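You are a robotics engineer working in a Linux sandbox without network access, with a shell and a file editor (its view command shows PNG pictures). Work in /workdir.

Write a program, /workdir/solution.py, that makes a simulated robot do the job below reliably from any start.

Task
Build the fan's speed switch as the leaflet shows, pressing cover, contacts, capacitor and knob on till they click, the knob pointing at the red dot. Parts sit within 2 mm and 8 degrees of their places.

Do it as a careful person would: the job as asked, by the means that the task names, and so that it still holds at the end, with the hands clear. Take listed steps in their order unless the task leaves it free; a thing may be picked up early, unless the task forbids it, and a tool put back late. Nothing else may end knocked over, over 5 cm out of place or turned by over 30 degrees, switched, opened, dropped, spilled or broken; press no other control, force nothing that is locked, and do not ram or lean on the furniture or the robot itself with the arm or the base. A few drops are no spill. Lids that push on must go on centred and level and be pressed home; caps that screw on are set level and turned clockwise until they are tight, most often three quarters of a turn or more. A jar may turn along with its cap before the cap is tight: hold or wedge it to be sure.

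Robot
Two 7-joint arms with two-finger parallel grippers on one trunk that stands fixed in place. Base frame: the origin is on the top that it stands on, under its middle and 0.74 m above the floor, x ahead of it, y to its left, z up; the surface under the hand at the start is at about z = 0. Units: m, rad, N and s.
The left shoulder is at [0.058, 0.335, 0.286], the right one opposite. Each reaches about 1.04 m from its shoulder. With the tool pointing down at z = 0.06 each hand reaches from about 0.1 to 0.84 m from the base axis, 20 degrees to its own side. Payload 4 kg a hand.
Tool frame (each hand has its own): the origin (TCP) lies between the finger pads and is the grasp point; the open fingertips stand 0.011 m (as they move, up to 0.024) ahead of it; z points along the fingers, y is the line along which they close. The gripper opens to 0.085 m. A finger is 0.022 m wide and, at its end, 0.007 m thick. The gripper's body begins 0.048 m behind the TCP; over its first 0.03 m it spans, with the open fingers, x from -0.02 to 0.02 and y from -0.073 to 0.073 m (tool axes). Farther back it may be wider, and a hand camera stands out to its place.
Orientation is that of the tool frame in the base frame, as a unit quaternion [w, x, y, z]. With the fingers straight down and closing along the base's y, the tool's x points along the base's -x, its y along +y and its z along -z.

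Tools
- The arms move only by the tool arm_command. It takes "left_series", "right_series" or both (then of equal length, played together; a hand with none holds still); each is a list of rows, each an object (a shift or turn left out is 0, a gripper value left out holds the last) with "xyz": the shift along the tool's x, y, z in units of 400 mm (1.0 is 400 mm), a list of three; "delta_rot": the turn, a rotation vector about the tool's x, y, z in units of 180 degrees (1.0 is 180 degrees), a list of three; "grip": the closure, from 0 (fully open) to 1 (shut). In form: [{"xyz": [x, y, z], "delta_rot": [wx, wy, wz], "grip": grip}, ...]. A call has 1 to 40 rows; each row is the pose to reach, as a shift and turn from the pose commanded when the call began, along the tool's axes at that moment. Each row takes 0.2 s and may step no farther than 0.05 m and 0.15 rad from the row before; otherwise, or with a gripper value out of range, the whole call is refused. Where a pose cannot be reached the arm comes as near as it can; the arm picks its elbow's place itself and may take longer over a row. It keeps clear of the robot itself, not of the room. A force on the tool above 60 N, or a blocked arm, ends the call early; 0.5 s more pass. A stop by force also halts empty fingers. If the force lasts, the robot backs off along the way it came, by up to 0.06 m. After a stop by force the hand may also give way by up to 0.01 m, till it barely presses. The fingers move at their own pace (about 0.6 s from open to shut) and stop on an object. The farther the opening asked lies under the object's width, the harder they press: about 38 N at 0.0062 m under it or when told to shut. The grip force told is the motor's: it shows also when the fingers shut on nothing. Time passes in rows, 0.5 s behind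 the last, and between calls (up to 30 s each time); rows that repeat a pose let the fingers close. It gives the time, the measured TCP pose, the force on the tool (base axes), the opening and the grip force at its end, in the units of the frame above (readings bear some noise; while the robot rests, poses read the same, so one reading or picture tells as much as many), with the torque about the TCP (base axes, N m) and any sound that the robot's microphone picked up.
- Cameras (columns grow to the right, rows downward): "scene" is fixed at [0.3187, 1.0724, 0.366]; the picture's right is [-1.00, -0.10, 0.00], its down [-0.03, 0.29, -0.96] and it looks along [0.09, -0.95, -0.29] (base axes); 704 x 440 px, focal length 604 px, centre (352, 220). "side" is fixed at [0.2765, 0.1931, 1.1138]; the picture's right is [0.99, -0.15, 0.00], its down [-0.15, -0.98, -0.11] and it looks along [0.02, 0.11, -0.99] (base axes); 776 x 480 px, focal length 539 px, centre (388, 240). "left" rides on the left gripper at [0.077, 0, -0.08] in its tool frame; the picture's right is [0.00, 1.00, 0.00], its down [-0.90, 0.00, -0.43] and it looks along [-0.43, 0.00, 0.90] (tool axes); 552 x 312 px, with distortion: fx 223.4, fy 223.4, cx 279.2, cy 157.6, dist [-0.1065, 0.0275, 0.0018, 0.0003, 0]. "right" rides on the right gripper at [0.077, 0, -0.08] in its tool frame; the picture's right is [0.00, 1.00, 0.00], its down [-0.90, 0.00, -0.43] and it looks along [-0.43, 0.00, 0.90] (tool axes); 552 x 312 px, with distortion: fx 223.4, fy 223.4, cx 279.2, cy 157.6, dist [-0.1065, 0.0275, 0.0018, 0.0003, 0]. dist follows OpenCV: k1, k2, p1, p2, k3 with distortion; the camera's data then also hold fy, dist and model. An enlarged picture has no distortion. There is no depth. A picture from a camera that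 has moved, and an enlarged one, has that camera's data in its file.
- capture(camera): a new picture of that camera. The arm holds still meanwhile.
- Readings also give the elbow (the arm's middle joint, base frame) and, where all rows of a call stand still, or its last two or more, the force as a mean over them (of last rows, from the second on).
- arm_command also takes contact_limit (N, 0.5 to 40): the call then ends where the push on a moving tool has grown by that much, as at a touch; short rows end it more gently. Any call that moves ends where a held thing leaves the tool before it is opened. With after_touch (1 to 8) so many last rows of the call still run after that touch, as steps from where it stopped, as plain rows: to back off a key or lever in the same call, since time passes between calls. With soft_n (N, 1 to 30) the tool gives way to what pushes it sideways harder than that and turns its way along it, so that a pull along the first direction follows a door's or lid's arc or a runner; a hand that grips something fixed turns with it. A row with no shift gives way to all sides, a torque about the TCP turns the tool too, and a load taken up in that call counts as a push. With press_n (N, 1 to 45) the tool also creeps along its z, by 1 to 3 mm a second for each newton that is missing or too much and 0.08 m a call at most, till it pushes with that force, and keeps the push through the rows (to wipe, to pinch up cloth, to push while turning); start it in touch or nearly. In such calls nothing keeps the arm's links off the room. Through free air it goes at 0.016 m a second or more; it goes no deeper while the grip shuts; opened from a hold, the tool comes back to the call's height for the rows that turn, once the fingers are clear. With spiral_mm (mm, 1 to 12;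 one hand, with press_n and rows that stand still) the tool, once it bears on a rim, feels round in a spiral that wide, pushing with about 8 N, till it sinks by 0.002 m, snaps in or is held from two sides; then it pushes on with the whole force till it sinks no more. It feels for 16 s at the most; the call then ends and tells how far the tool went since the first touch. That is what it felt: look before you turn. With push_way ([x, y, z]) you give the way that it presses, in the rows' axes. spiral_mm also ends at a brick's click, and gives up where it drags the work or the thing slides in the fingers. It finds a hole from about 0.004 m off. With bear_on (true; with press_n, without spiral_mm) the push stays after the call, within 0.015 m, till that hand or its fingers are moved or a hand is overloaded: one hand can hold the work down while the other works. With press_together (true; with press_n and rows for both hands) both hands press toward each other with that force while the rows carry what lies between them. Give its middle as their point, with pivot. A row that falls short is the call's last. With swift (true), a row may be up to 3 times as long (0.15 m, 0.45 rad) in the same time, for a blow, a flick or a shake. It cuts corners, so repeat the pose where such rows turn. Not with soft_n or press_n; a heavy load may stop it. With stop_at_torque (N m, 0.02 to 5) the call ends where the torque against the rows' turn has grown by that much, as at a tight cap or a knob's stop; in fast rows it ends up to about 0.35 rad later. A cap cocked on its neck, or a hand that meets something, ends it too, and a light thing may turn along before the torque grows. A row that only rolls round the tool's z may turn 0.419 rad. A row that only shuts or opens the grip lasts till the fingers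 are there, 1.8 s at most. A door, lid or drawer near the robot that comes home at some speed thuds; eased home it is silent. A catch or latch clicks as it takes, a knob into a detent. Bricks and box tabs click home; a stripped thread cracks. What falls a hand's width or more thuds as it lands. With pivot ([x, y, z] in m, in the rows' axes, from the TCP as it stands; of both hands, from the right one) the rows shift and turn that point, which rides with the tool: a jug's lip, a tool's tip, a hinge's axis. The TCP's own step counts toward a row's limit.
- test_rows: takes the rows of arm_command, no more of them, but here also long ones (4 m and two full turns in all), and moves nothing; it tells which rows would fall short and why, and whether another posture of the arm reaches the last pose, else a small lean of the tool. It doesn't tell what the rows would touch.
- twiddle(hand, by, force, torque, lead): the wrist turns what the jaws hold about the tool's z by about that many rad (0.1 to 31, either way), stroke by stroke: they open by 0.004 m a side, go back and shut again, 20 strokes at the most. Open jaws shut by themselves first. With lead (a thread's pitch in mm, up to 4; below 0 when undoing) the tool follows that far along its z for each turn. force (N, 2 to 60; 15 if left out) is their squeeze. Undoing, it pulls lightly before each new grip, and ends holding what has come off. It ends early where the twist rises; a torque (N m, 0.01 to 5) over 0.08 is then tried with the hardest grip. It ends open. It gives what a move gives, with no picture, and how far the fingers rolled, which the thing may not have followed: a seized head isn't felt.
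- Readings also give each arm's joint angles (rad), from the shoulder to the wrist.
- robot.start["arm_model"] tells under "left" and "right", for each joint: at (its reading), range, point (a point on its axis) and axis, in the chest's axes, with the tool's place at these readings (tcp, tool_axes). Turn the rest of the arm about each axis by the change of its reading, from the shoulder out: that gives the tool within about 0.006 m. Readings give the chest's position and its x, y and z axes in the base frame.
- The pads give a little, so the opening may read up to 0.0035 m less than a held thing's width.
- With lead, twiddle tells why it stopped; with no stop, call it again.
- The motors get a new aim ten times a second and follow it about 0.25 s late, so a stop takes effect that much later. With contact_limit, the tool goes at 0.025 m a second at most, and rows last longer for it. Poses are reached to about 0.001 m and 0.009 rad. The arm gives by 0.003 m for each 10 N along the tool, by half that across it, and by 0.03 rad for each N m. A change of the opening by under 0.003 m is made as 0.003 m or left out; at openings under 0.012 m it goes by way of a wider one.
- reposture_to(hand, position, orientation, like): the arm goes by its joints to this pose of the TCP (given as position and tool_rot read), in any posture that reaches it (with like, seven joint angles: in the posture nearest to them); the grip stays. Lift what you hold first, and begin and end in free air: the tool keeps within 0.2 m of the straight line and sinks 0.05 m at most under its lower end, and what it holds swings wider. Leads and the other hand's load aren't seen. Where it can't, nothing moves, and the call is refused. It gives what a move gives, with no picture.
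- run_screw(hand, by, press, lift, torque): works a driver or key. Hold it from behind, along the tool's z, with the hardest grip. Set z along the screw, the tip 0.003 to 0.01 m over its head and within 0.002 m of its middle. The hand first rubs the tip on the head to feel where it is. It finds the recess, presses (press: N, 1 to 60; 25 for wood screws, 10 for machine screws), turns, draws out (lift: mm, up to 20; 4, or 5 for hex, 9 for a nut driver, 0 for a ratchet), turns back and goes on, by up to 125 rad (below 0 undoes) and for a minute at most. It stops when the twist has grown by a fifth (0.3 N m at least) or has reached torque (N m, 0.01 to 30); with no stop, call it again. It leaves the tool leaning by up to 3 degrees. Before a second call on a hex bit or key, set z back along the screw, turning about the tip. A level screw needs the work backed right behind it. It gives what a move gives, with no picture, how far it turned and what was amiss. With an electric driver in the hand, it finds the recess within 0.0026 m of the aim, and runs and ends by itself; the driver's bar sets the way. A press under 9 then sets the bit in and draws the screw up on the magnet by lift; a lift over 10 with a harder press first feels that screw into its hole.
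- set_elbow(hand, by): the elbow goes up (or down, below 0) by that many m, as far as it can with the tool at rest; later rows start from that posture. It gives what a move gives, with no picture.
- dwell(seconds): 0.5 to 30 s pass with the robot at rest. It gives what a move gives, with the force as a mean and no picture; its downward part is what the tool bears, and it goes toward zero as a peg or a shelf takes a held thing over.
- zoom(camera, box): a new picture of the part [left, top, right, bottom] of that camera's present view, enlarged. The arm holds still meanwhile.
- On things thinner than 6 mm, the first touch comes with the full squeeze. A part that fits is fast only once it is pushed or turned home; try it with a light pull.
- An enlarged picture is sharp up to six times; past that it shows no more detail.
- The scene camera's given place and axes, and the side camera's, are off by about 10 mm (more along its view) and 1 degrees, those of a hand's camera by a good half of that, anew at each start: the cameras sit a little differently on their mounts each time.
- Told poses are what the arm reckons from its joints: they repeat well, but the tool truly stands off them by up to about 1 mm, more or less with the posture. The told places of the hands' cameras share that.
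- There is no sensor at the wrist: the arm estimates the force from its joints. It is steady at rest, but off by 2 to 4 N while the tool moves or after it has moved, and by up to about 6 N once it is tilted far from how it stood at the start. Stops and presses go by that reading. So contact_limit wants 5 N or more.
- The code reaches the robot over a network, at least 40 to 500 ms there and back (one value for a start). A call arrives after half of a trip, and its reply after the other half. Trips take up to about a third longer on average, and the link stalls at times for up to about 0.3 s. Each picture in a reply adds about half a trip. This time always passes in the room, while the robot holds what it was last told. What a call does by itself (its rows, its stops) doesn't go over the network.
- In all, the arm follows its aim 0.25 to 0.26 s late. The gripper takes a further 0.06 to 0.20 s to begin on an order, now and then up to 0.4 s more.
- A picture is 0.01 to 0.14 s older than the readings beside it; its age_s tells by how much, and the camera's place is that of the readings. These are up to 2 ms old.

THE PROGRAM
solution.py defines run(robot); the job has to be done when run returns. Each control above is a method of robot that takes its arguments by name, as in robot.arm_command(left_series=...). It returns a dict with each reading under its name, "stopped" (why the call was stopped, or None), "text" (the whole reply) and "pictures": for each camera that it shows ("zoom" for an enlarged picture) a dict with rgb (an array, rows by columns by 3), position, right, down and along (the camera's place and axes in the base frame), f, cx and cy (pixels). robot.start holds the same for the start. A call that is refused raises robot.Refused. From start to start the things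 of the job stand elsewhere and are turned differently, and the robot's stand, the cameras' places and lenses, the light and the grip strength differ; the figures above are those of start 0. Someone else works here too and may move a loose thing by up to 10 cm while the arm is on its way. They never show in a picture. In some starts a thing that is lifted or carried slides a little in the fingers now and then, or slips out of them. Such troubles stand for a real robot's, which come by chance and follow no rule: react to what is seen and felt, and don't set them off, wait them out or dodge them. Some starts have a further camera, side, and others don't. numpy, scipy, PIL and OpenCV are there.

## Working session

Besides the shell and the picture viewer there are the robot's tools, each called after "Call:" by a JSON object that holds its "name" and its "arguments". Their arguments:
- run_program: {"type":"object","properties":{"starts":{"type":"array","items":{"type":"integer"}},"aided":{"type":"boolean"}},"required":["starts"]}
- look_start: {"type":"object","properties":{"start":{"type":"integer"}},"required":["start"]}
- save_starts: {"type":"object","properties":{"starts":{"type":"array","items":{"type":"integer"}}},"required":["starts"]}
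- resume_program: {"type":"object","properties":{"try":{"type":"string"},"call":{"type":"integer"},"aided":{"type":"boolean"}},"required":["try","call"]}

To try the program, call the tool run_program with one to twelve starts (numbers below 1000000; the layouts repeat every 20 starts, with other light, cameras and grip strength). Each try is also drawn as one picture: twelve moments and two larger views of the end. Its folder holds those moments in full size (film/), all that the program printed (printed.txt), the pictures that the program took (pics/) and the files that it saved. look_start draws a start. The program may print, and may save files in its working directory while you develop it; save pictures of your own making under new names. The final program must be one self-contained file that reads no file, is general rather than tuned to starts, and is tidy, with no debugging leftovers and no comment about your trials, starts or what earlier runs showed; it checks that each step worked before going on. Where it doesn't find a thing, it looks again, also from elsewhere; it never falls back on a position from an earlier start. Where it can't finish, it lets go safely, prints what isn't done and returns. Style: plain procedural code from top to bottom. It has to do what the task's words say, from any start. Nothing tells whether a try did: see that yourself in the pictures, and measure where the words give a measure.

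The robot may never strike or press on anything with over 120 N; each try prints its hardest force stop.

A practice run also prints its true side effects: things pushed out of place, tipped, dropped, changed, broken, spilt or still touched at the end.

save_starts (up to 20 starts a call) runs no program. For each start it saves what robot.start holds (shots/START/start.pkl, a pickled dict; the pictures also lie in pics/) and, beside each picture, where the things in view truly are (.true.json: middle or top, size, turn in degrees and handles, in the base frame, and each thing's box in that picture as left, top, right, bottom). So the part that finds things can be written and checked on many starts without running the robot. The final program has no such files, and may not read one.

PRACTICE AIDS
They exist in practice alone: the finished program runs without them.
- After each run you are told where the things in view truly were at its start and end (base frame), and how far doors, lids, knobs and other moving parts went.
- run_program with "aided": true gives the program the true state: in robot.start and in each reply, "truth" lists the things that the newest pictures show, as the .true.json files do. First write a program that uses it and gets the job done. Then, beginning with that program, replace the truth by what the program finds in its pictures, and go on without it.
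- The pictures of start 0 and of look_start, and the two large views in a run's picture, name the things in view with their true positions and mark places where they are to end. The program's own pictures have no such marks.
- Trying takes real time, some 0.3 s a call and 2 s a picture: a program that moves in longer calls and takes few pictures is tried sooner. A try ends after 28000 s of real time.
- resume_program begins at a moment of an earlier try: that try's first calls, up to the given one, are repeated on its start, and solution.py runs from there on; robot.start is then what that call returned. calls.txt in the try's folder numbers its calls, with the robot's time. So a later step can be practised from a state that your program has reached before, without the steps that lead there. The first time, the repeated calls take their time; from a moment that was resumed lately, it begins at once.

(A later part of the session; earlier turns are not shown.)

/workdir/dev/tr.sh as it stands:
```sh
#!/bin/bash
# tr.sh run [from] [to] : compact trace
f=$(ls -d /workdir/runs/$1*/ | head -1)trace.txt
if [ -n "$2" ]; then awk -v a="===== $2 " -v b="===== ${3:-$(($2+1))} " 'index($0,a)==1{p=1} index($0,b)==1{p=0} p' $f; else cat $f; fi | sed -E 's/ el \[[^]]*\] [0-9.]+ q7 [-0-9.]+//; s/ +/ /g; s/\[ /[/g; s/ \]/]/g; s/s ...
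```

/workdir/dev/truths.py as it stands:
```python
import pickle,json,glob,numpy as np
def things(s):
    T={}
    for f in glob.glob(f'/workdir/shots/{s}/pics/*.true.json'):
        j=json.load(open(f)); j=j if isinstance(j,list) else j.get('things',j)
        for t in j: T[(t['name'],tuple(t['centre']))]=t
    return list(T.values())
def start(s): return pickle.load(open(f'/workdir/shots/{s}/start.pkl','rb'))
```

```bash
cd /workdir; cat src/p80_loose.py src/p85_pick.py src/p90_fit.py src/p95_run.py
```

```text
def hand_for(place):
    """The hand that is to look at a place: the working one, unless the other reaches it better."""
    def awkward(hand):
        return max(0.0, abs(bearing(hand, place)[0] - 0.42) - 0.18) + 0.02 * (hand != now['hand'])
    return min(filter(has_room, HANDS), key=awkward, default=now['hand'])


def survey(place, *shunned):
    """Looks at a square of the table, and notes the loose parts that lie there now."""
    hand, half = hand_for(place), 0.15
    take_over(hand)
    go_over(hand, place, gap=FULL_OPENING, dislike=elsewhere(*shunned))
    found = parts_in(mosaic(hand, place, half))
    now['loose'] = found + [part for part in now['loose'] if abs(part['pose'][:2, 3] - place[:2]).max() > half - 0.02
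                            and all(np.linalg.norm(part['pose'][:2, 3] - new['pose'][:2, 3]) > 0.01 for new in found)]


def best_known(kind, least):
    """The surest loose part of this kind, or first one that lies on the foot; None if none scores enough."""
    known = [part for part in now['loose'] if part['kind'] == kind and part['score'] > least]
    if not known:
        return None
    part = max(known, key=lambda part: part['score'] + (part['pose'][2, 3] > DECK / 2 * MM))
    if KINDS[kind]['period'] == np.pi and np.cos(yaw_of(part['pose']) - yaw_of(now['bench'])) < 0:
        part['pose'] = turned(part['pose'], np.pi)
    return part


def find_part(kind):
    """A loose part of this kind, or None. Looks where something is expected, then all round from other sides."""
    while now['lost'][kind] or (now['unseen'] and not best_known(kind, 0.46)):
        survey((now['lost'][kind] or now['unseen']).pop())
    ring = [apply(now['bench'], (x, y, 0)) for y in (0, -0.18, 0.12) for x in (0, -0.22, 0.22, -0.42, 0.42)]
    for place in [*now['trays'], *ring]:
        if best_known(kind, 0):
            break
        try:
            survey(place, heading_of(now['aim'][now['hand']]))
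        except Trouble:
            continue
    return best_known(kind, 0)


def forget(part):
    now['loose'] = [known for known in now['loose'] if known is not part]


def sight_part(hand, part, span):
    """Measures a loose part from where the hand stands. Along a long part, the search is wider."""
    kind, T = part['kind'], part['pose']
    along = span * (1 + KINDS[kind]['size'][0] / 60) * T[:3, 0]
    view = look_at(hand, np.r_[corners_of(kind, T) + along, corners_of(kind, T) - along], span)
    guesses = [turned(T, yaw) for yaw in (0, -0.02, 0.02, -0.04, 0.04, -0.06, 0.06)]
    T, quality = locate(view, KINDS[kind]['shape'], guesses, grid(along, span * T[:3, 1], 0.6 * MM), 0.6 * MM,
                        ON_GROUND, [view['fingers'], (FITTINGS, now['foot']), *placed_things(now['foot'])])
    if quality < 0.42:
        raise Trouble('the %s is not where it was' % kind)
    part['pose'] = T


# ---------------------------------------------------------------- picking a part up

PITCHES, SLANTS = np.arange(-5, 6) * 0.11, (0, -0.12, 0.12, -0.24, 0.24)


def tips_at(height, heading, pitch, gap):
    """The tool with the lowest edge of its fingertips at a height over the origin, pitched about the closing line."""
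    R = turn((0, 0, heading)) @ DOWN @ turn((0, pitch, 0))
    return pose((height + 7 * MM * abs(np.sin(pitch))) * UP - finger_reach(gap) * R[:, 2], R)


def points_of(things):
    edges = np.concatenate([apply(T, shape['edges']) for shape, T in things])
    return np.linspace(edges[:, 0], edges[:, 1], 10).reshape(-1, 3)


def finger_room(T, gap, points):
    """How far the fingers at this gap stay from the points; below zero if they are in their way."""
    x, y, z = apply(inverse(T), points).T
    up = finger_reach(gap) - z
    back = gap / 2 + np.interp(up, np.array([3, 8, 26, 70]) * MM, np.array([6.6, 13.7, 13.8, 29]) * MM)
    return np.max([abs(x) - 11 * MM, gap / 2 - abs(y), abs(y) - back, -up], 0).min(initial=0.1)


def ways_to(poses, cost, **details):
    """For each arm that may reach these poses, an option with the details and its cost."""
    return [dict(details, hand=hand, poses=poses, cost=cost + 4 * (hand != now['hand'])
                 + sum(crowding(hand, T) + 0.3 * abs(wrist_roll(hand, T)) for T in poses))
            for hand in HANDS if has_room(hand) and all(within_reach(hand, T) for T in poses)]


def choose(options, purpose):
    """The cheapest option that an arm can carry out. That arm takes over."""
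    options = sorted(options, key=lambda option: option['cost'])
    for batch in (options[:6], options[6:24], options[24::3]):
        for option in sorted(batch, key=lambda option: option['hand'] != batch[0]['hand']):
            take_over(option['hand'])
            if reachable(option['hand'], *option['poses']):
                return option
    raise Trouble('no arm can reach to %s' % purpose)


def slanted(grip, slant, kind):
    """The grip leant sideways. Closing there, the fingers tip the part onto one edge and so square it to them."""
    hinge = pose((0, 0, kind['tip'] * MM))
    T = hinge @ pose(rotation=turn(slant * np.cross(grip[:3, 1], UP))) @ inverse(hinge) @ grip
    return raised(T, abs(slant) * kind['width'] / 2 * MM)


def grip_options(part, step, tried):
    """The ways to take a part from where it lies to its place."""
    kind, goal = KINDS[part['kind']], now['foot'] @ seat_of(step)
    built = [(FITTINGS, now['foot']), *placed_things(now['foot'])]
    near = [thing(known) for known in now['loose'] if known is not part] + built
    near, built = [points[np.linalg.norm(points - T[:3, 3], axis=1) < 0.08]
                   for points, T in ((points_of(near), part['pose']), (points_of(built), goal))]
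    yaws, slants = ((0,), SLANTS) if kind['period'] else (ALL_ROUND, (0,))
    width, options = kind['width'] * MM, []
    for yaw, heading, pitch, slant in product(yaws, kind['grips'], PITCHES, slants):
        grip = tips_at(kind['tip'] * MM, heading, pitch, width)
        approach = slanted(grip, slant, kind)
        start, end = turned(part['pose'], yaw) @ approach, goal @ grip
        gap = max((width + 12 * MM, width + 6 * MM), key=lambda gap: min(finger_room(start, gap, near), 2 * MM))
        rooms = np.array([finger_room(start, gap, near), finger_room(end, width + step['release'] * MM, built)])
        cost = (12 * abs(pitch) + 35 * abs(slant) + 3 * np.maximum(2 - rooms / MM, 0).sum()
                + sum(4 * max(0.0, start[:3, 0] @ old[:3, 0]) for old in tried))
        options += ways_to([start, end], cost, yaw=yaw, grip=grip, approach=approach, gap=gap)
    return options


def holds(hand):
    """Whether the fingers are still held apart by the part."""
    return abs(opening(hand) - KINDS[now['held']['kind']]['width'] * MM) < 1.6 * MM


def pick_up(part, step, tried):
    """Takes the part in the fingers, and notes how it sits there."""
    option = choose(grip_options(part, step, tried), 'take the %s to its place' % part['kind'])
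    hand = option['hand']
    part['pose'] = turned(part['pose'], option['yaw'])
    forget(part)
    now['lost'][part['kind']].append(part['pose'][:3, 3])
    tried.append(option['poses'][0])
    travel(hand, option['poses'][0], option['gap'])
    tried.pop()
    sight_part(hand, part, 5 * MM)
    start = part['pose'] @ option['approach']
    if feel_down(hand, start, 10):
        tried.append(start)
        raise Trouble('the fingers met something on their way down to the %s' % part['kind'])
    sight_part(hand, part, 2.5 * MM)
    offset = (inverse(tool_pose(hand)) @ part['pose'] - inverse(option['approach']))[:3, 3]
    hold = shifted(inverse(option['grip']), offset * (1, 0, 1))
    set_fingers(hand, 0, touching=True)
    now['held'] = dict(kind=part['kind'], hold=hold, source=start @ hold)
    if not holds(hand):
        tried.append(start)
        now['held'] = None
        set_fingers(hand, option['gap'], touching=True)
        raise Trouble('the fingers did not get hold of the %s' % part['kind'])
    now['lost'][part['kind']].pop()


def let_go(hand, by):
    now['held'] = None
    set_fingers(hand, opening(hand) + by, touching=True)
    lift_clear(hand)


def put_back(hand):
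    """Sets the held part down where it was taken from."""
    source = now['held']['source'] @ inverse(now['held']['hold'])
    travel(hand, source)
    feel_down(hand, source, 8)
    now['lost'][now['held']['kind']].append(source[:3, 3])
    let_go(hand, 8 * MM)


# ---------------------------------------------------------------- setting a part in

TILTS = (-0.4, -0.28, -0.16, 0.16, 0.28, 0.4)


def hold_in(view, kind, hold, gap):
    """The held part's pose in a picture and its quality. The more it has sunk or swung, the better it has to fit."""
    shape, tool = KINDS[kind]['shape'], view['tool']
    gripped, pad = tool @ hold, tool @ pose((0, 0, finger_reach(gap) - 5 * MM))
    fits = []
    for sunk, swings, spread in ((0, 0, 0.05 * MM), (1.2 * MM, 0, 0.6 * MM), (4 * MM, 10, 1 * MM)):
        guesses = [nudged(pad, (0, 0, 0, 0, 0.03 * k, 0)) @ inverse(pad) @ gripped for k in range(-swings, swings + 1)]
        shifts = grid(0.6 * MM * tool[:3, 0], 0.5 * MM * tool[:3, 1], 0.6 * MM)
        shifts = np.concatenate([shifts - z * UP for z in np.arange(0, 2 * sunk + 1e-6, 0.6 * MM)])
        turns = abs(hold[:3, :3].T) @ (0.02, 0.03 if swings else 0.003, 0.02)
        spreads = np.r_[0.5 * MM, 0.5 * MM, spread, turns]
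        fits += fits_of(view, shape, guesses, shifts, 0.6 * MM, spreads, [view['fingers']])

    def merit(fit):
        change = difference(gripped, fit[0])
        swing = abs((hold[:3, :3] @ change[3:])[1])
        return fit[1] - min(0.13, 0.04 * np.linalg.norm(change[:3]) / MM) - min(0.15, swing)
    return max(fits, key=merit)


def sight_held(hand):
    """Measures how the part sits in the fingers."""
    held, kind = now['held'], now['held']['kind']
    view = look_at(hand, corners_of(kind, tool_pose(hand) @ held['hold']), 6 * MM)
    T, quality = hold_in(view, kind, held['hold'], opening(hand))
    if quality < 0.4:
        raise Trouble('the %s is not to be made out in the fingers' % kind)
    held['hold'] = inverse(view['tool']) @ T


def sight_foot(hand, step, span):
    """Measures the foot round the step's place. Tells whether it still stands about where it did."""
    margin = (25 + 0.6 * max(KINDS[step['kind']]['size'])) * MM
    view = look_at(hand, apply(now['foot'], np.array([step['place'], (0, 0, DECK)]) * MM), margin)
    T, quality = locate(view, FITTINGS, [now['foot']], grid((span, 0, 0), (0, span, 0), 0.6 * MM), 0.6 * MM,
                        (2 * MM, 2 * MM, 1 * MM, 0.002, 0.002, 0.01),
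                        [view['fingers'], *held_things(hand), *placed_things(now['foot'])])
    if quality > 0.5:
        now['foot'] = upright(*T[:3, 3], yaw_of(T))
    return quality > 0.5


def tool_for(step, height):
    """The tool's pose that brings the held part to a height (mm) over its place."""
    return raised(now['foot'] @ seat_of(step), height * MM) @ inverse(now['held']['hold'])


def is_guided(hand, step):
    """Whether the held part has gone far enough down, without being pushed aside."""
    error = (tool_pose(hand) - tool_for(step, step['guided']))[:3, 3]
    return now['snapped'] or (error[2] < 0 and np.linalg.norm(error[:2]) < 3.5 * MM)


def hover(hand, step):
    """Carries the held part to just over its guide, and measures both there."""
    for _ in range(3):
        travel(hand, tool_for(step, step['entry'] + 12))
        if sight_foot(hand, step, 4 * MM):
            if feel_down(hand, tool_for(step, step['entry'] + 5), 10):
                lift_clear(hand)
                sight_held(hand)
                continue
            sight_held(hand)
            if sight_foot(hand, step, 2 * MM):
                return
        find_foot(hand)
    raise Trouble('the %s could not be brought over its place' % step['kind'])


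def set_in(hand, step):
    """Lowers the held part onto its place, feeling for it if it catches on the rim, and lets go."""
    hover(hand, step)
    feel_down(hand, tool_for(step, -0.5), 10, 2.5 * MM)
    if not is_guided(hand, step):
        press(hand, 12, -UP, spiral_mm=2.5)
    if not is_guided(hand, step):
        raise Trouble('the %s does not go in' % step['kind'])
    let_go(hand, step['release'] * MM)


def sits_right(hand, step, height):
    """Whether a picture from where the hand stands shows the part in its place, at most a height (mm) over it.
    If it fits the picture clearly better beside its place, on its guide or tilted, that pose is noted."""
    seat, kind = now['foot'] @ seat_of(step), step['kind']
    shape, view = KINDS[kind]['shape'], look_at(hand, corners_of(kind, seat), 8 * MM)
    others = [view['fingers'], (FITTINGS, now['foot']), *placed_things(now['foot'], but=step)]
    T, quality = locate(view, shape, [raised(seat, z * MM) for z in np.arange(0, height + 0.1, 0.7)], np.zeros((1, 3)),
                        0.5 * MM, (0.1 * MM, 0.1 * MM, 1 * MM, 0.02, 0.02, 0.05), others)
    guesses = [raised(seat, z * MM) for z in np.linspace(0, min(step['entry'], 14), 5)]
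    guesses += [nudged(guesses[2], (0, 0, 0, *tilt * axis, 0)) for axis in np.eye(2) for tilt in TILTS]
    astray, better = locate(view, shape, guesses, grid(8 * MM * seat[:3, 0], 8 * MM * seat[:3, 1], 0.7 * MM), 0.7 * MM,
                            (1 * MM, 1 * MM, 1 * MM, 0.04, 0.04, 0.05), others)
    (here, depth), (there, _) = [project(view, corners_of(kind, P)) for P in (T, astray)]
    apart = (np.linalg.norm(there - here, axis=1) * depth).mean() / view['f']
    if better > max(0.55, quality + 0.1) and apart > 1.2 * MM:
        now['astray'] = astray
        return False
    error = abs(difference(seat, T))
    return quality > 0.42 and error[:2].max() < 1.5 * MM and error[2] < (height + 2) * MM and error[3:].max() < 0.12


def look_from(step, dislike):
    """Takes the working hand's camera to another side of the step's place, and measures the foot from there."""
    hand = now['hand']
    go_over(hand, apply(now['foot'], seat_of(step)[:3, 3]), 0.1, FULL_OPENING, dislike)
    if not sight_foot(hand, step, 4 * MM):
        find_foot(hand)
        sight_foot(hand, step, 4 * MM)


def is_in_place(step, height):
    """Whether the part is seen in its place, from one side or from two more. The bar shows that only from its side."""
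    hand, headings, now['astray'] = now['hand'], [], None
    if step['kind'] == 'latch bar':
        look_from(step, lambda heading: abs(np.cos(heading - yaw_of(now['foot']))))
    while not sits_right(hand, step, height):
        if len(headings) == 2:
            return False
        headings.append(heading_of(now['aim'][hand]))
        look_from(step, elsewhere(*headings))
    return True


def thumbs_on(step, heading, pitch):
    """The tool with its fingertips on the middle of the part's top, in the foot's axes."""
    T = tips_at(KINDS[step['kind']]['size'][2] * MM, heading, pitch, step['thumbs'] * MM)
    return seat_of(step) @ shifted(T, 7 * MM * np.sign(T[2, 0].round(2)) * T[:3, 0] * (1, 1, 0))


def press_home(step):
    """Presses on the part's top with the fingertips, harder and harder, till it snaps in. False if no part is there."""
    options = []
    for heading in FRONT_AND_BACK if step['thumbs'] else FRONT_AND_BACK + SIDES:
        for pitch in PITCHES if heading in FRONT_AND_BACK else (0,):
            T = now['foot'] @ thumbs_on(step, heading, pitch)
            options += ways_to([T], 60 * abs(pitch) + effort(now['hand'], now['aim'][now['hand']], T),
                               thumbs=thumbs_on(step, heading, pitch))
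    option = choose(options, 'press the %s home' % step['kind'])
    hand = option['hand']
    travel(hand, now['foot'] @ option['thumbs'], step['thumbs'] * MM)
    if not sight_foot(hand, step, 4 * MM):
        find_foot(hand)
        raise Trouble('the foot is not where it was')
    if not feel_down(hand, raised(now['foot'] @ option['thumbs'], -8 * MM), 7, 3.5 * MM):
        return False
    for force in (16, 26, 36, 45):
        if not now['snapped']:
            press(hand, force, -give(hand))
    if not now['snapped']:
        send(hand, [shifted(now['aim'][hand], -give(hand) * (55 - load(hand)))] * 4, touching=True)
    lift_clear(hand)
    if not now['snapped']:
        raise Trouble('the %s does not snap in' % step['kind'])
    return True


# ---------------------------------------------------------------- the job

def clear_hand():
    """Lifts the working hand, and puts back what it still holds. What it has lost is looked for under it."""
    hand = now['hand']
    for action in (lift_clear, put_back):
        if now['held'] and not holds(hand):
            now['lost'][now['held']['kind']].append(tool_pose(hand)[:3, 3])
            now['held'] = None
        if now['held'] or action is lift_clear:
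            action(hand)


def do_step(step):
    """Fetches the step's part, sets it in and presses it home; where something goes wrong, looks and tries anew."""
    kind, snaps = step['kind'], 'thumbs' in step
    tried, now['snapped'] = [], False
    for _ in range(7):
        try:
            clear_hand()
            if step not in now['placed']:
                part = find_part(kind)
                if part is None:
                    break
                pick_up(part, step, tried)
                set_in(now['hand'], step)
                now['placed'].append(step)
            if snaps and now['snapped']:
                return
            if is_in_place(step, step['guided'] if snaps else 0) and (not snaps or press_home(step)):
                return
            now['placed'].remove(step)
            if now['astray'] is None:
                now['lost'][kind].append(apply(now['foot'], seat_of(step)[:3, 3]))
            else:
                now['loose'].append(dict(kind=kind, pose=now['astray'], score=1.0))
            raise Trouble('the %s is not in its place' % kind)
        except Trouble as trouble:
            print('Trying again: %s.' % trouble)
    raise Trouble('the %s could not be found or fitted' % kind)


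def parts_amiss():
    """Looks the finished switch over, from a height that leaves the hand clear of it. Names what doesn't sit right."""
    hand = now['hand']
    go_over(hand, now['foot'][:3, 3], 0.15, FULL_OPENING)
    sight_foot(hand, STEPS[-1], 4 * MM)
    return [step['kind'] for step in STEPS if step['kind'] not in ('latch bar', 'spring') and not is_in_place(step, 0)]


def withdraw():
    """Leaves the work with empty fingers. What can't be put back is set down under the hand."""
    hand = now['hand']
    try:
        clear_hand()
    except Trouble:
        if now['held']:
            feel_down(hand, raised(now['aim'][hand], hanging(hand) - now['aim'][hand][2, 3]), 8)
            let_go(hand, 8 * MM)
    slide(hand, raised(now['aim'][hand], max(0.0, WAITING_HEIGHT - now['aim'][hand][2, 3])))


def run(robot):
    begin(robot)
    to_do = list(STEPS)
    try:
        set_out(robot)
        while to_do:
            do_step(to_do[0])
            del to_do[0]
        amiss = parts_amiss()
        print('Not seen in place at the end: %s.' % ', '.join(amiss) if amiss else 'The speed switch is built.')
    except Trouble as trouble:
        print('Stopped: %s. Not done: %s.' % (trouble, ', '.join(step['kind'] for step in to_do) or 'the last look'))
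    try:
        if now['hand']:
            withdraw()
    except Trouble as trouble:
        print('The hand could not withdraw: %s.' % trouble)
```

```bash
cd /workdir; dev/tr.sh 034_start475 14 99; dev/tr.sh 034_start463 14 99; cat dev/lib.py dev/show.py
```

```text
===== 14 knob t 516.9 call 304
 choose pick_up left cost 0.2 gap 44 lean [-0. 0.] rolls [0.38 -0.23] 1.0s
 send l pick_up 8 gap 0.0435 to [301.4 95.8 100.1] err [-0.8 0.2 -0.] F [1.3, 0.3, 0.2] op 0.0435 t 519.9
 send l pick_up 7 gap 0.0435 to [195.5 -6.5 100.] err [-0.4 0.5 1.] F [1.6, 0.0, -0.9] op 0.0435 t 522.1
 locate#109 sight_part knob q 0.72 d [0.1 0.1 0.1 -0.1 0. -27.9] 0.1s
 send l pick_up 17 cl10 to [195.5 -6.6 32.2] err [-0.2 -0.4 0.4] F [-1.1, -0.5, 1.5] op 0.0435 t 526.9
 locate#110 sight_part knob q 0.68 d [0.1 0.7 -0.2 0. 0. 2.4] 0.1s
 send l pick_up 2 gap 0.0000 to [195.5 -6.6 32.2] err [-0.2 -0.6 0.7] F [-1.4, -1.7, 1.5] op 0.0321 t 529.1
 send l hover 13 to [350.3 138.3 104.2] err [-0.1 0.5 -0.8] F [-0.2, 0.5, -1.0] op 0.0321 t 532.5
 locate#111 sight_foot FITTINGS q 0.85 d [-0.4 0.4 -0.7 -0.3 -0.3 -1.5] 0.1s
 send l hover 10 cl10 to [350.7 138.4 70.3] err [0.3 0.1 -0.3] F [0.2, 1.0, 1.4] op 0.0321 t 535.9
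 locate#112 hold_in q 0.71
 hold [-0.4 -0.1 0.4] [1. -1.1 -3.5]
 locate#113 sight_foot FITTINGS q 0.83 d [0.1 -0.2 0. -0.2 -0.1 -0.2] 0.1s
 send l set_in 11 cl10 to [350.6 138.2 52.2] err [0.5 -0.3 2.5] F [-1.6, 0.6, 8.4] op 0.0313 t 540.0
 out [-0.1 0.5 2. -0.3 -0.8 2.3] True False
 out [-0.1 0.5 2. -0.3 -0.8 2.3] True False
 send l let_go 2 gap 0.0373 to [350.6 138.2 52.2] err [0.3 -0.2 2.6] F [0.0, 0.3, 0.3] op 0.0373 t 541.8
 send l lift_clear 6 to [350.6 138.2 100.] err [0.2 -0.2 -0.4] F [0.5, 0.8, 0.4] op 0.0373 t 543.8
 locate#114 sits_right knob q 0.61 d [-0. 0. 1.7 -18.9 -11.7 0.8] 0.1s
 locate#115 sits_right knob q 0.64 d [-0.3 1. 2.8 -2.7 -2.3 6.1] 0.2s
 sits True
 choose press_home left cost 0.1 gap 0 lean [0. 0.] rolls [-0.23] 0.8s
 send l press_home 4 gap 0.0000 to [350.8 138.1 100.] err [-0.1 -0. -0.6] F [0.6, 0.7, 0.4] op 0.0 t 546.8
 locate#116 sight_foot FITTINGS q 0.83 d [-0.1 0.4 0.4 -0.1 -0.1 0.4] 0.1s
 send l press_home 15 cl7 to [351.2 137.9 58.8] err [0.5 -0.7 9.9] F [0.0, 0.7, 0.8] op 0.0 ["TOUCH row 13] t 550.9
 send l press_home 5 {'press_n': 16} to [351.2 137.9 68.7] err [0.2 -0.1 -0.9] F [-0.6, -0.7, 16.9] op 0.0 t 552.7
 send l press_home 5 {'press_n': 26} to [350. 139. 60.4] err [1.2 -1.3 6.6] F [-1.4, 0.3, 28.5] op 0.0 ['heard: snap'] t 554.5
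 send l lift_clear 6 to [348.8 139.7 100.] err [0.4 0.2 1.2] F [-0.2, -0.8, -2.2] op 0.0 t 556.5
 send l go_over 3 gap 0.0850 to [358.6 184.7 150.] err [-0.7 -0.2 0.2] F [-0.5, 1.1, 1.0] op 0.0848 t 558.4
 locate#117 sight_foot FITTINGS q 0.83 d [0.9 -0.1 0.3 -0. -0.1 0.4] 0.1s
 locate#118 sits_right red key q 0.93 d [-0. 0. -0.2 6.4 -3.8 3.3] 0.0s
 locate#119 sits_right red key q 0.93 d [0. 0.3 0.1 9.9 -2.5 1.5] 0.1s
 sits True
 locate#120 sits_right white key q 0.74 d [0. -0. 0.3 -3.7 11.6 16.8] 0.0s
 locate#121 sits_right white key q 0.79 d [0.9 2.5 2.9 6.3 -7.1 -1.5] 0.1s
 sits True
 locate#122 sits_right yellow key q 0.83 d [0. 0. -0. -7.4 3.5 -15.3] 0.0s
 locate#123 sits_right yellow key q 0.89 d [0.2 3. 3. 8.7 -1.5 0.7] 0.2s
 sits True
 locate#124 sits_right blue key q 0.88 d [0. 0. 0.2 -9.8 5.9 -6.] 0.0s
 locate#125 sits_right blue key q 0.92 d [-0.1 2.8 2.9 9.5 -3.3 -0.2] 0.2s
 sits True
 locate#126 sits_right cover q 0.85 d [0. 0. -0.2 -5.1 -0.2 4.4] 0.1s
 locate#127 sits_right cover q 0.85 d [0.1 0. -0.2 -5.2 -0.2 4.3] 0.2s
 sits True
 locate#128 sits_right contact q 0.84 d [-0. 0. 0.9 -3.1 -3.2 -15.] 0.0s
 locate#129 sits_right contact q 0.85 d [0. 0.4 1.8 -4.5 2.3 -16.9] 0.1s
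 sits True
 locate#130 sits_right contact q 0.83 d [0. -0. 0.8 0.2 -10. 5.3] 0.0s
 locate#131 sits_right contact q 0.84 d [0.1 0.5 1.9 -4.7 -12.8 1.2] 0.1s
 sits True
 locate#132 sits_right contact q 0.83 d [-0. -0. 1. -7.7 -5.3 -4.7] 0.0s
 locate#133 sits_right contact q 0.83 d [0. -0.5 0.3 -14.8 -4.1 -5.3] 0.1s
 sits True
 locate#134 sits_right capacitor q 0.89 d [-0. -0. 0.2 3.5 -5. 7.1] 0.0s
 locate#135 sits_right capacitor q 0.89 d [-0.1 -0.1 0.1 2.8 -2.9 6.5] 0.1s
 sits True
 locate#136 sits_right knob q 0.64 d [-0. 0. 0.6 -13.8 -7.9 -2.4] 0.0s
 locate#137 sits_right knob q 0.65 d [-0.1 0.1 0.9 -10. -5.3 -7.3] 0.2s
 sits True
 send l withdraw 4 to [358.2 184.6 200.] err [0.2 -0.2 0.1] F [0.5, 0.2, 0.5] op 0.0848 t 567.0
real 1129 s
===== 14 knob t 512.4 call 327
 choose pick_up left cost 0.2 gap 44 lean [0. 0.] rolls [0.42 -0.22] 0.9s
 send l pick_up 13 gap 0.0435 to [194.1 -9.6 100.] err [-0.1 -0.2 -1.3] F [0.7, 2.1, 0.7] op 0.0432 t 516.3
 locate#115 sight_part knob q 0.78 d [0.7 -0.3 0.1 -0.1 -0. -18.3] 0.1s
 send l pick_up 17 cl10 to [193.4 -9.9 32.2] err [0.3 -1. -0.6] F [0.4, 0.8, 0.6] op 0.0432 t 520.9
 locate#116 sight_part knob q 0.71 d [-0. 0.2 -0.3 0.1 0. -0.4] 0.1s
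 send l pick_up 2 gap 0.0000 to [193.4 -9.9 32.2] err [0.4 -1.1 -0.3] F [0.2, 0.9, 0.9] op 0.032 t 522.8
 send l hover 13 to [351.1 132.8 103.3] err [0.6 -0.1 -0.7] F [0.4, 1.3, -0.4] op 0.032 t 526.2
 locate#117 sight_foot FITTINGS q 0.88 d [-0.6 0.2 -0.3 -0. -0.1 -1.6] 0.1s
 send l hover 10 cl10 to [351.5 133.1 69.8] err [0.2 -1.2 -0.7] F [0.0, 2.1, 0.2] op 0.0317 t 529.4
 locate#118 hold_in q 0.67
 hold [-0.7 -0.1 -0.] [0.3 -2.7 -0.]
 locate#119 sight_foot FITTINGS q 0.84 d [0.4 -0. 0.1 0. -0. 0.2] 0.1s
 send l set_in 11 cl10 to [351.6 132.3 51.4] err [0.2 -0.4 11.5] F [-0.3, 1.6, 1.2] op 0.0317 ["TOUCH row 8] t 532.6
 out [0. 0.3 11. -2.4 4.8 -2.2] False False
 send l set_in 5 {'press_n': 12, 'spiral_mm': 2.5} to [351.6 132.3 62.9] err [0.5 -0.4 -9.5] F [-0.8, 0.7, 2.3] op 0.0317 ['the left tool went since the first touch: [0.0001, -0.0001, -0.0097]', 'stopped in row 5 (left hand): it sank and bears again, or is held from two sides; the commanded pose is now the measured one'] t 535.7
 out [-0.1 0.3 1.6 -12.4 2.7 0.5] True False
 send l let_go 2 gap 0.0377 to [352.1 131.9 53.4] err [-0.1 0. -0.1] F [-0.5, 0.5, 1.0] op 0.0372 t 537.1
 send l lift_clear 6 to [352.1 131.9 100.] err [0. 0.5 0.2] F [0.8, 0.7, -0.6] op 0.0372 t 539.0
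 locate#120 sits_right knob q 0.69 d [-0. 0. 1.1 -15.2 -7.6 44.8] 0.2s
 locate#121 sits_right knob q 0.74 d [-0.3 1.1 2.4 2.6 2.2 72.2] 0.1s
 sits True
 choose press_home left cost 0.1 gap 0 lean [0. 0.] rolls [-0.22] 0.8s
 send l press_home 2 gap 0.0000 to [350.9 133.2 100.] err [-0.1 -0.4 -0.2] F [0.9, 0.2, 0.0] op 0.0 t 541.0
 locate#122 sight_foot FITTINGS q 0.87 d [-0.3 0.2 0.2 0.2 0. -0.6] 0.1s
 send l press_home 15 cl7 to [351.2 133.3 59.1] err [-0.3 -0.3 9.6] F [1.0, 2.3, 3.4] op 0.0 ["TOUCH row 13] t 544.8
 send l press_home 5 {'press_n': 16} to [351.2 133.3 68.7] err [-0.4 0. -1.5] F [0.3, 2.4, 14.7] op 0.0 ['heard: snap'] t 546.6
 send l lift_clear 5 to [349.6 134.4 100.] err [0.4 -0.1 1.2] F [0.9, 0.9, -1.0] op 0.0 t 548.3
 send l go_over 3 gap 0.0850 to [358.3 180.2 150.] err [-0.4 0.6 -0.2] F [1.4, 0.4, 1.4] op 0.0853 t 550.0
 locate#123 sight_foot FITTINGS q 0.86 d [-0.2 -0.3 0.2 0. 0. 1.3] 0.1s
 locate#124 sits_right red key q 0.93 d [0. 0. -0.5 5.2 4.4 11.7] 0.0s
 locate#125 sits_right red key q 0.94 d [1.3 3.4 2.8 25.5 -4.8 -15.5] 0.2s
 sits True
 locate#126 sits_right white key q 0.79 d [-0. 0. 0.3 -7.3 -4.6 15.1] 0.0s
 locate#127 sits_right white key q 0.81 d [0.3 2.6 3. 6. 0.4 -2.3] 0.2s
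 sits True
 locate#128 sits_right yellow key q 0.88 d [0. 0. 0.3 -5.5 8.8 4.8] 0.0s
 locate#129 sits_right yellow key q 0.93 d [0.2 2.6 2.9 8.6 3.1 -1.8] 0.2s
 sits True
 locate#130 sits_right blue key q 0.92 d [0.1 0. 0.2 -7.8 8. -7.3] 0.0s
 locate#131 sits_right blue key q 0.94 d [-0.2 2.7 2.8 9.7 1.1 5.3] 0.2s
 sits True
 locate#132 sits_right cover q 0.85 d [-0. -0. -0.3 -1.6 0.9 -4.3] 0.1s
 locate#133 sits_right cover q 0.85 d [-0.1 -0. -0.3 -2.1 2.4 -5.2] 0.2s
 sits True
 locate#134 sits_right contact q 0.85 d [-0. -0. 1.1 -1.2 -3.3 -5.] 0.0s
 locate#135 sits_right contact q 0.86 d [-0.4 -0.6 0.3 -9.6 12.5 -4.1] 0.1s
 sits True
 locate#136 sits_right contact q 0.89 d [-0. -0. 1. -3.6 -4.4 -1.8] 0.0s
 locate#137 sits_right contact q 0.90 d [-0.2 0.1 1.7 -12.5 5.6 -2.1] 0.1s
 sits True
 locate#138 sits_right contact q 0.86 d [-0. -0. 0.7 -1.4 -4. -8.8] 0.0s
 locate#139 sits_right contact q 0.86 d [-0.2 0.3 1.7 -8. -2.4 -8.6] 0.1s
 sits True
 locate#140 sits_right capacitor q 0.88 d [-0. 0. 0.6 7.1 -2.4 1.8] 0.0s
 locate#141 sits_right capacitor q 0.88 d [-0.2 -0.1 0.4 6.5 1.5 0.4] 0.1s
 sits True
 locate#142 sits_right knob q 0.73 d [-0. 0. 0.6 -8. -6.2 17.2] 0.0s
 locate#143 sits_right knob q 0.77 d [-0.2 0.1 0.8 -7.7 0.5 78.8] 0.2s
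 sits True
 send l withdraw 4 to [358.1 180.5 200.] err [0.1 -0.7 -0.4] F [0.2, 1.0, -0.3] op 0.0853 t 557.4
real 1111 s
import glob,pickle,sys,time
sys.path.insert(0,'/workdir/dev')
for _f in sorted(glob.glob('/workdir/src/p*.py')): exec(compile(open(_f).read(),_f,'exec'))
from truths import things,start
np.set_printoptions(precision=3,suppress=True,linewidth=200)
def draw(view,shape,T,others=(),k=1,img=None,col=(0,255,255),count=600):
    if img is None: img=cv2.resize(view['rgb'][...,::-1],None,fx=k,fy=k,interpolation=cv2.INTER_CUBIC)
    pts=edge_points(view,shape,T,others,count)
    for u in project(view,apply(T,pts['at']))[0]:
        cv2.circle(img,tuple(np.round(((u+.5)*k-.5)*16).astype(int)),9,col,-1,cv2.LINE_AA,4)
    return img
def tile(ims,cols,name='/workdir/dev/m.png'):
    h=max(i.shape[0] for i in ims); w=max(i.shape[1] for i in ims)
    ims=[np.pad(i,((0,h-i.shape[0]),(0,w-i.shape[1]),(0,0))) for i in ims]
    while len(ims)%cols: ims.append(np.zeros_like(ims[0]))
    cv2.imwrite(name,np.vstack([np.hstack(ims[i:i+cols]) for i in range(0,len(ims),cols)]))
def label(im,t):
    im=np.ascontiguousarray(im); cv2.putText(im,str(t),(3,12),0,0.45,(255,0,255),1); return im
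def retone(v):
    v['tones']=cv2.GaussianBlur(v['rgb'].astype(np.float32),(0,0),0.7); return v
def load(run):
    L=pickle.load(open(sorted(glob.glob(f'/workdir/runs/{run}/log.pkl') or glob.glob(f'/workdir/runs/{run}*/log.pkl'))[0],'rb'))
    sh=lambda n:FITTINGS if n=='FITTINGS' else FOOT if n=='FOOT' else KINDS[n]['shape']
    for l in L:
        v=l['view']; v['rgb']=cv2.imdecode(v['jpg'],1); retone(v); v['fingers']=(finger_shape(v['opening'],.4),v['tool'])
        l['name']=l['shape']; l['shape']=sh(l['shape']) if l['shape'] else None; l['others']=[v['fingers']]+[(sh(n),P) for n,P in l['others']]
    return L
NAMES={'blue switch key':'blue key','red switch key':'red key','white switch key':'white key','yellow switch key':'yellow key','capacitor':'capacitor','contact block':'contact','key spring':'spring','latch bar':'latch bar','switch cover':'cover','timer knob':'knob'}
def true_parts(s):
    out=[]
    for k in (s%20,s%20+100,s%20+220,s%20+340):
        for t in things(k):
            if t['name'] in NAMES and not any(np.linalg.norm(T[:2,3]-t['centre'][:2])<.01 for _,T in out): out.append((NAMES[t['name']],upright(*t['centre'][:2],TRAY_FLOOR,np.radians(t['yaw']))))
    return out
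def mosaics(pat='01[46]_*'):
    import os
    for d in sorted(glob.glob('/workdir/runs/'+pat)):
        run=os.path.basename(d)
        for i,l in enumerate(load(run)):
            if l['tag']=='mosaic': yield run,i,l
def each(pat,*tags):
    import os
    sh=lambda n:FITTINGS if n=='FITTINGS' else FOOT if n=='FOOT' else KINDS[n]['shape']
    for d in sorted(sum([glob.glob('/workdir/runs/'+p+'/log.pkl') for p in pat.split()],[])):
        run=d.split('/')[-2]
        for i,l in enumerate(pickle.load(open(d,'rb'))):
            if l['tag'] not in tags: continue
            l=dict(l); v=l['view']=dict(l['view']); v['rgb']=cv2.imdecode(v['jpg'],1); retone(v); v['fingers']=(finger_shape(v['opening'],.4),v['tool'])
            l['name']=l['shape']; l['shape']=sh(l['shape']) if l['shape'] else None; l['others']=[v['fingers']]+[(sh(n),P) for n,P in l['others']]
            yield run,i,l
def tru(l):
    k=l['name']; c=apply(l['T'],(0,0,KINDS[k]['size'][2]/2*MM))
    ts=[t for t in l['truth'] or [] if NAMES.get(t['name'])==k]
    return min(ts,key=lambda t:np.linalg.norm(t['centre']-c)) if ts else None
exec(open('/workdir/dev/lib.py').read())
# show.py cols scale run:idx,idx ... [raw]
cols=int(sys.argv[1]); k=float(sys.argv[2]); raw='raw' in sys.argv; ims=[]
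for a in sys.argv[3:]:
    if a=='raw': continue
    run,idx=a.split(':'); L=load(run)
    idx=[i for i,l in enumerate(L) if l['tag']==idx] if idx[0].isalpha() else eval('['+idx+']')
    for i in idx:
        l=L[i]; im=draw(l['view'],l['shape'],l['T'],l['others'],k=k) if l['shape'] is not None and not raw else cv2.resize(l['view']['rgb'][...,::-1],None,fx=k,fy=k,interpolation=cv2.INTER_AREA if k<1 else cv2.INTER_CUBIC)
        ims.append(label(im,f"{run}:{i} {l['tag']} {l['q']:.2f}"))
tile(ims,cols)
```

```bash
cd /workdir; grep -h " dot " runs/034_start*/trace.txt | tr '\n' ' '; OMP_NUM_THREADS=1 python dev/show.py 3 1 034_start475:109,110,112,114,136 034_start463:115,116,118,120,142
```

```text
  dot -90.0   dot -89.9   dot -90.0   dot -89.9   dot -89.9   dot -90.0   dot -89.9   dot -89.9   dot -90.0   dot -89.9   dot -89.9   dot -90.0 
```

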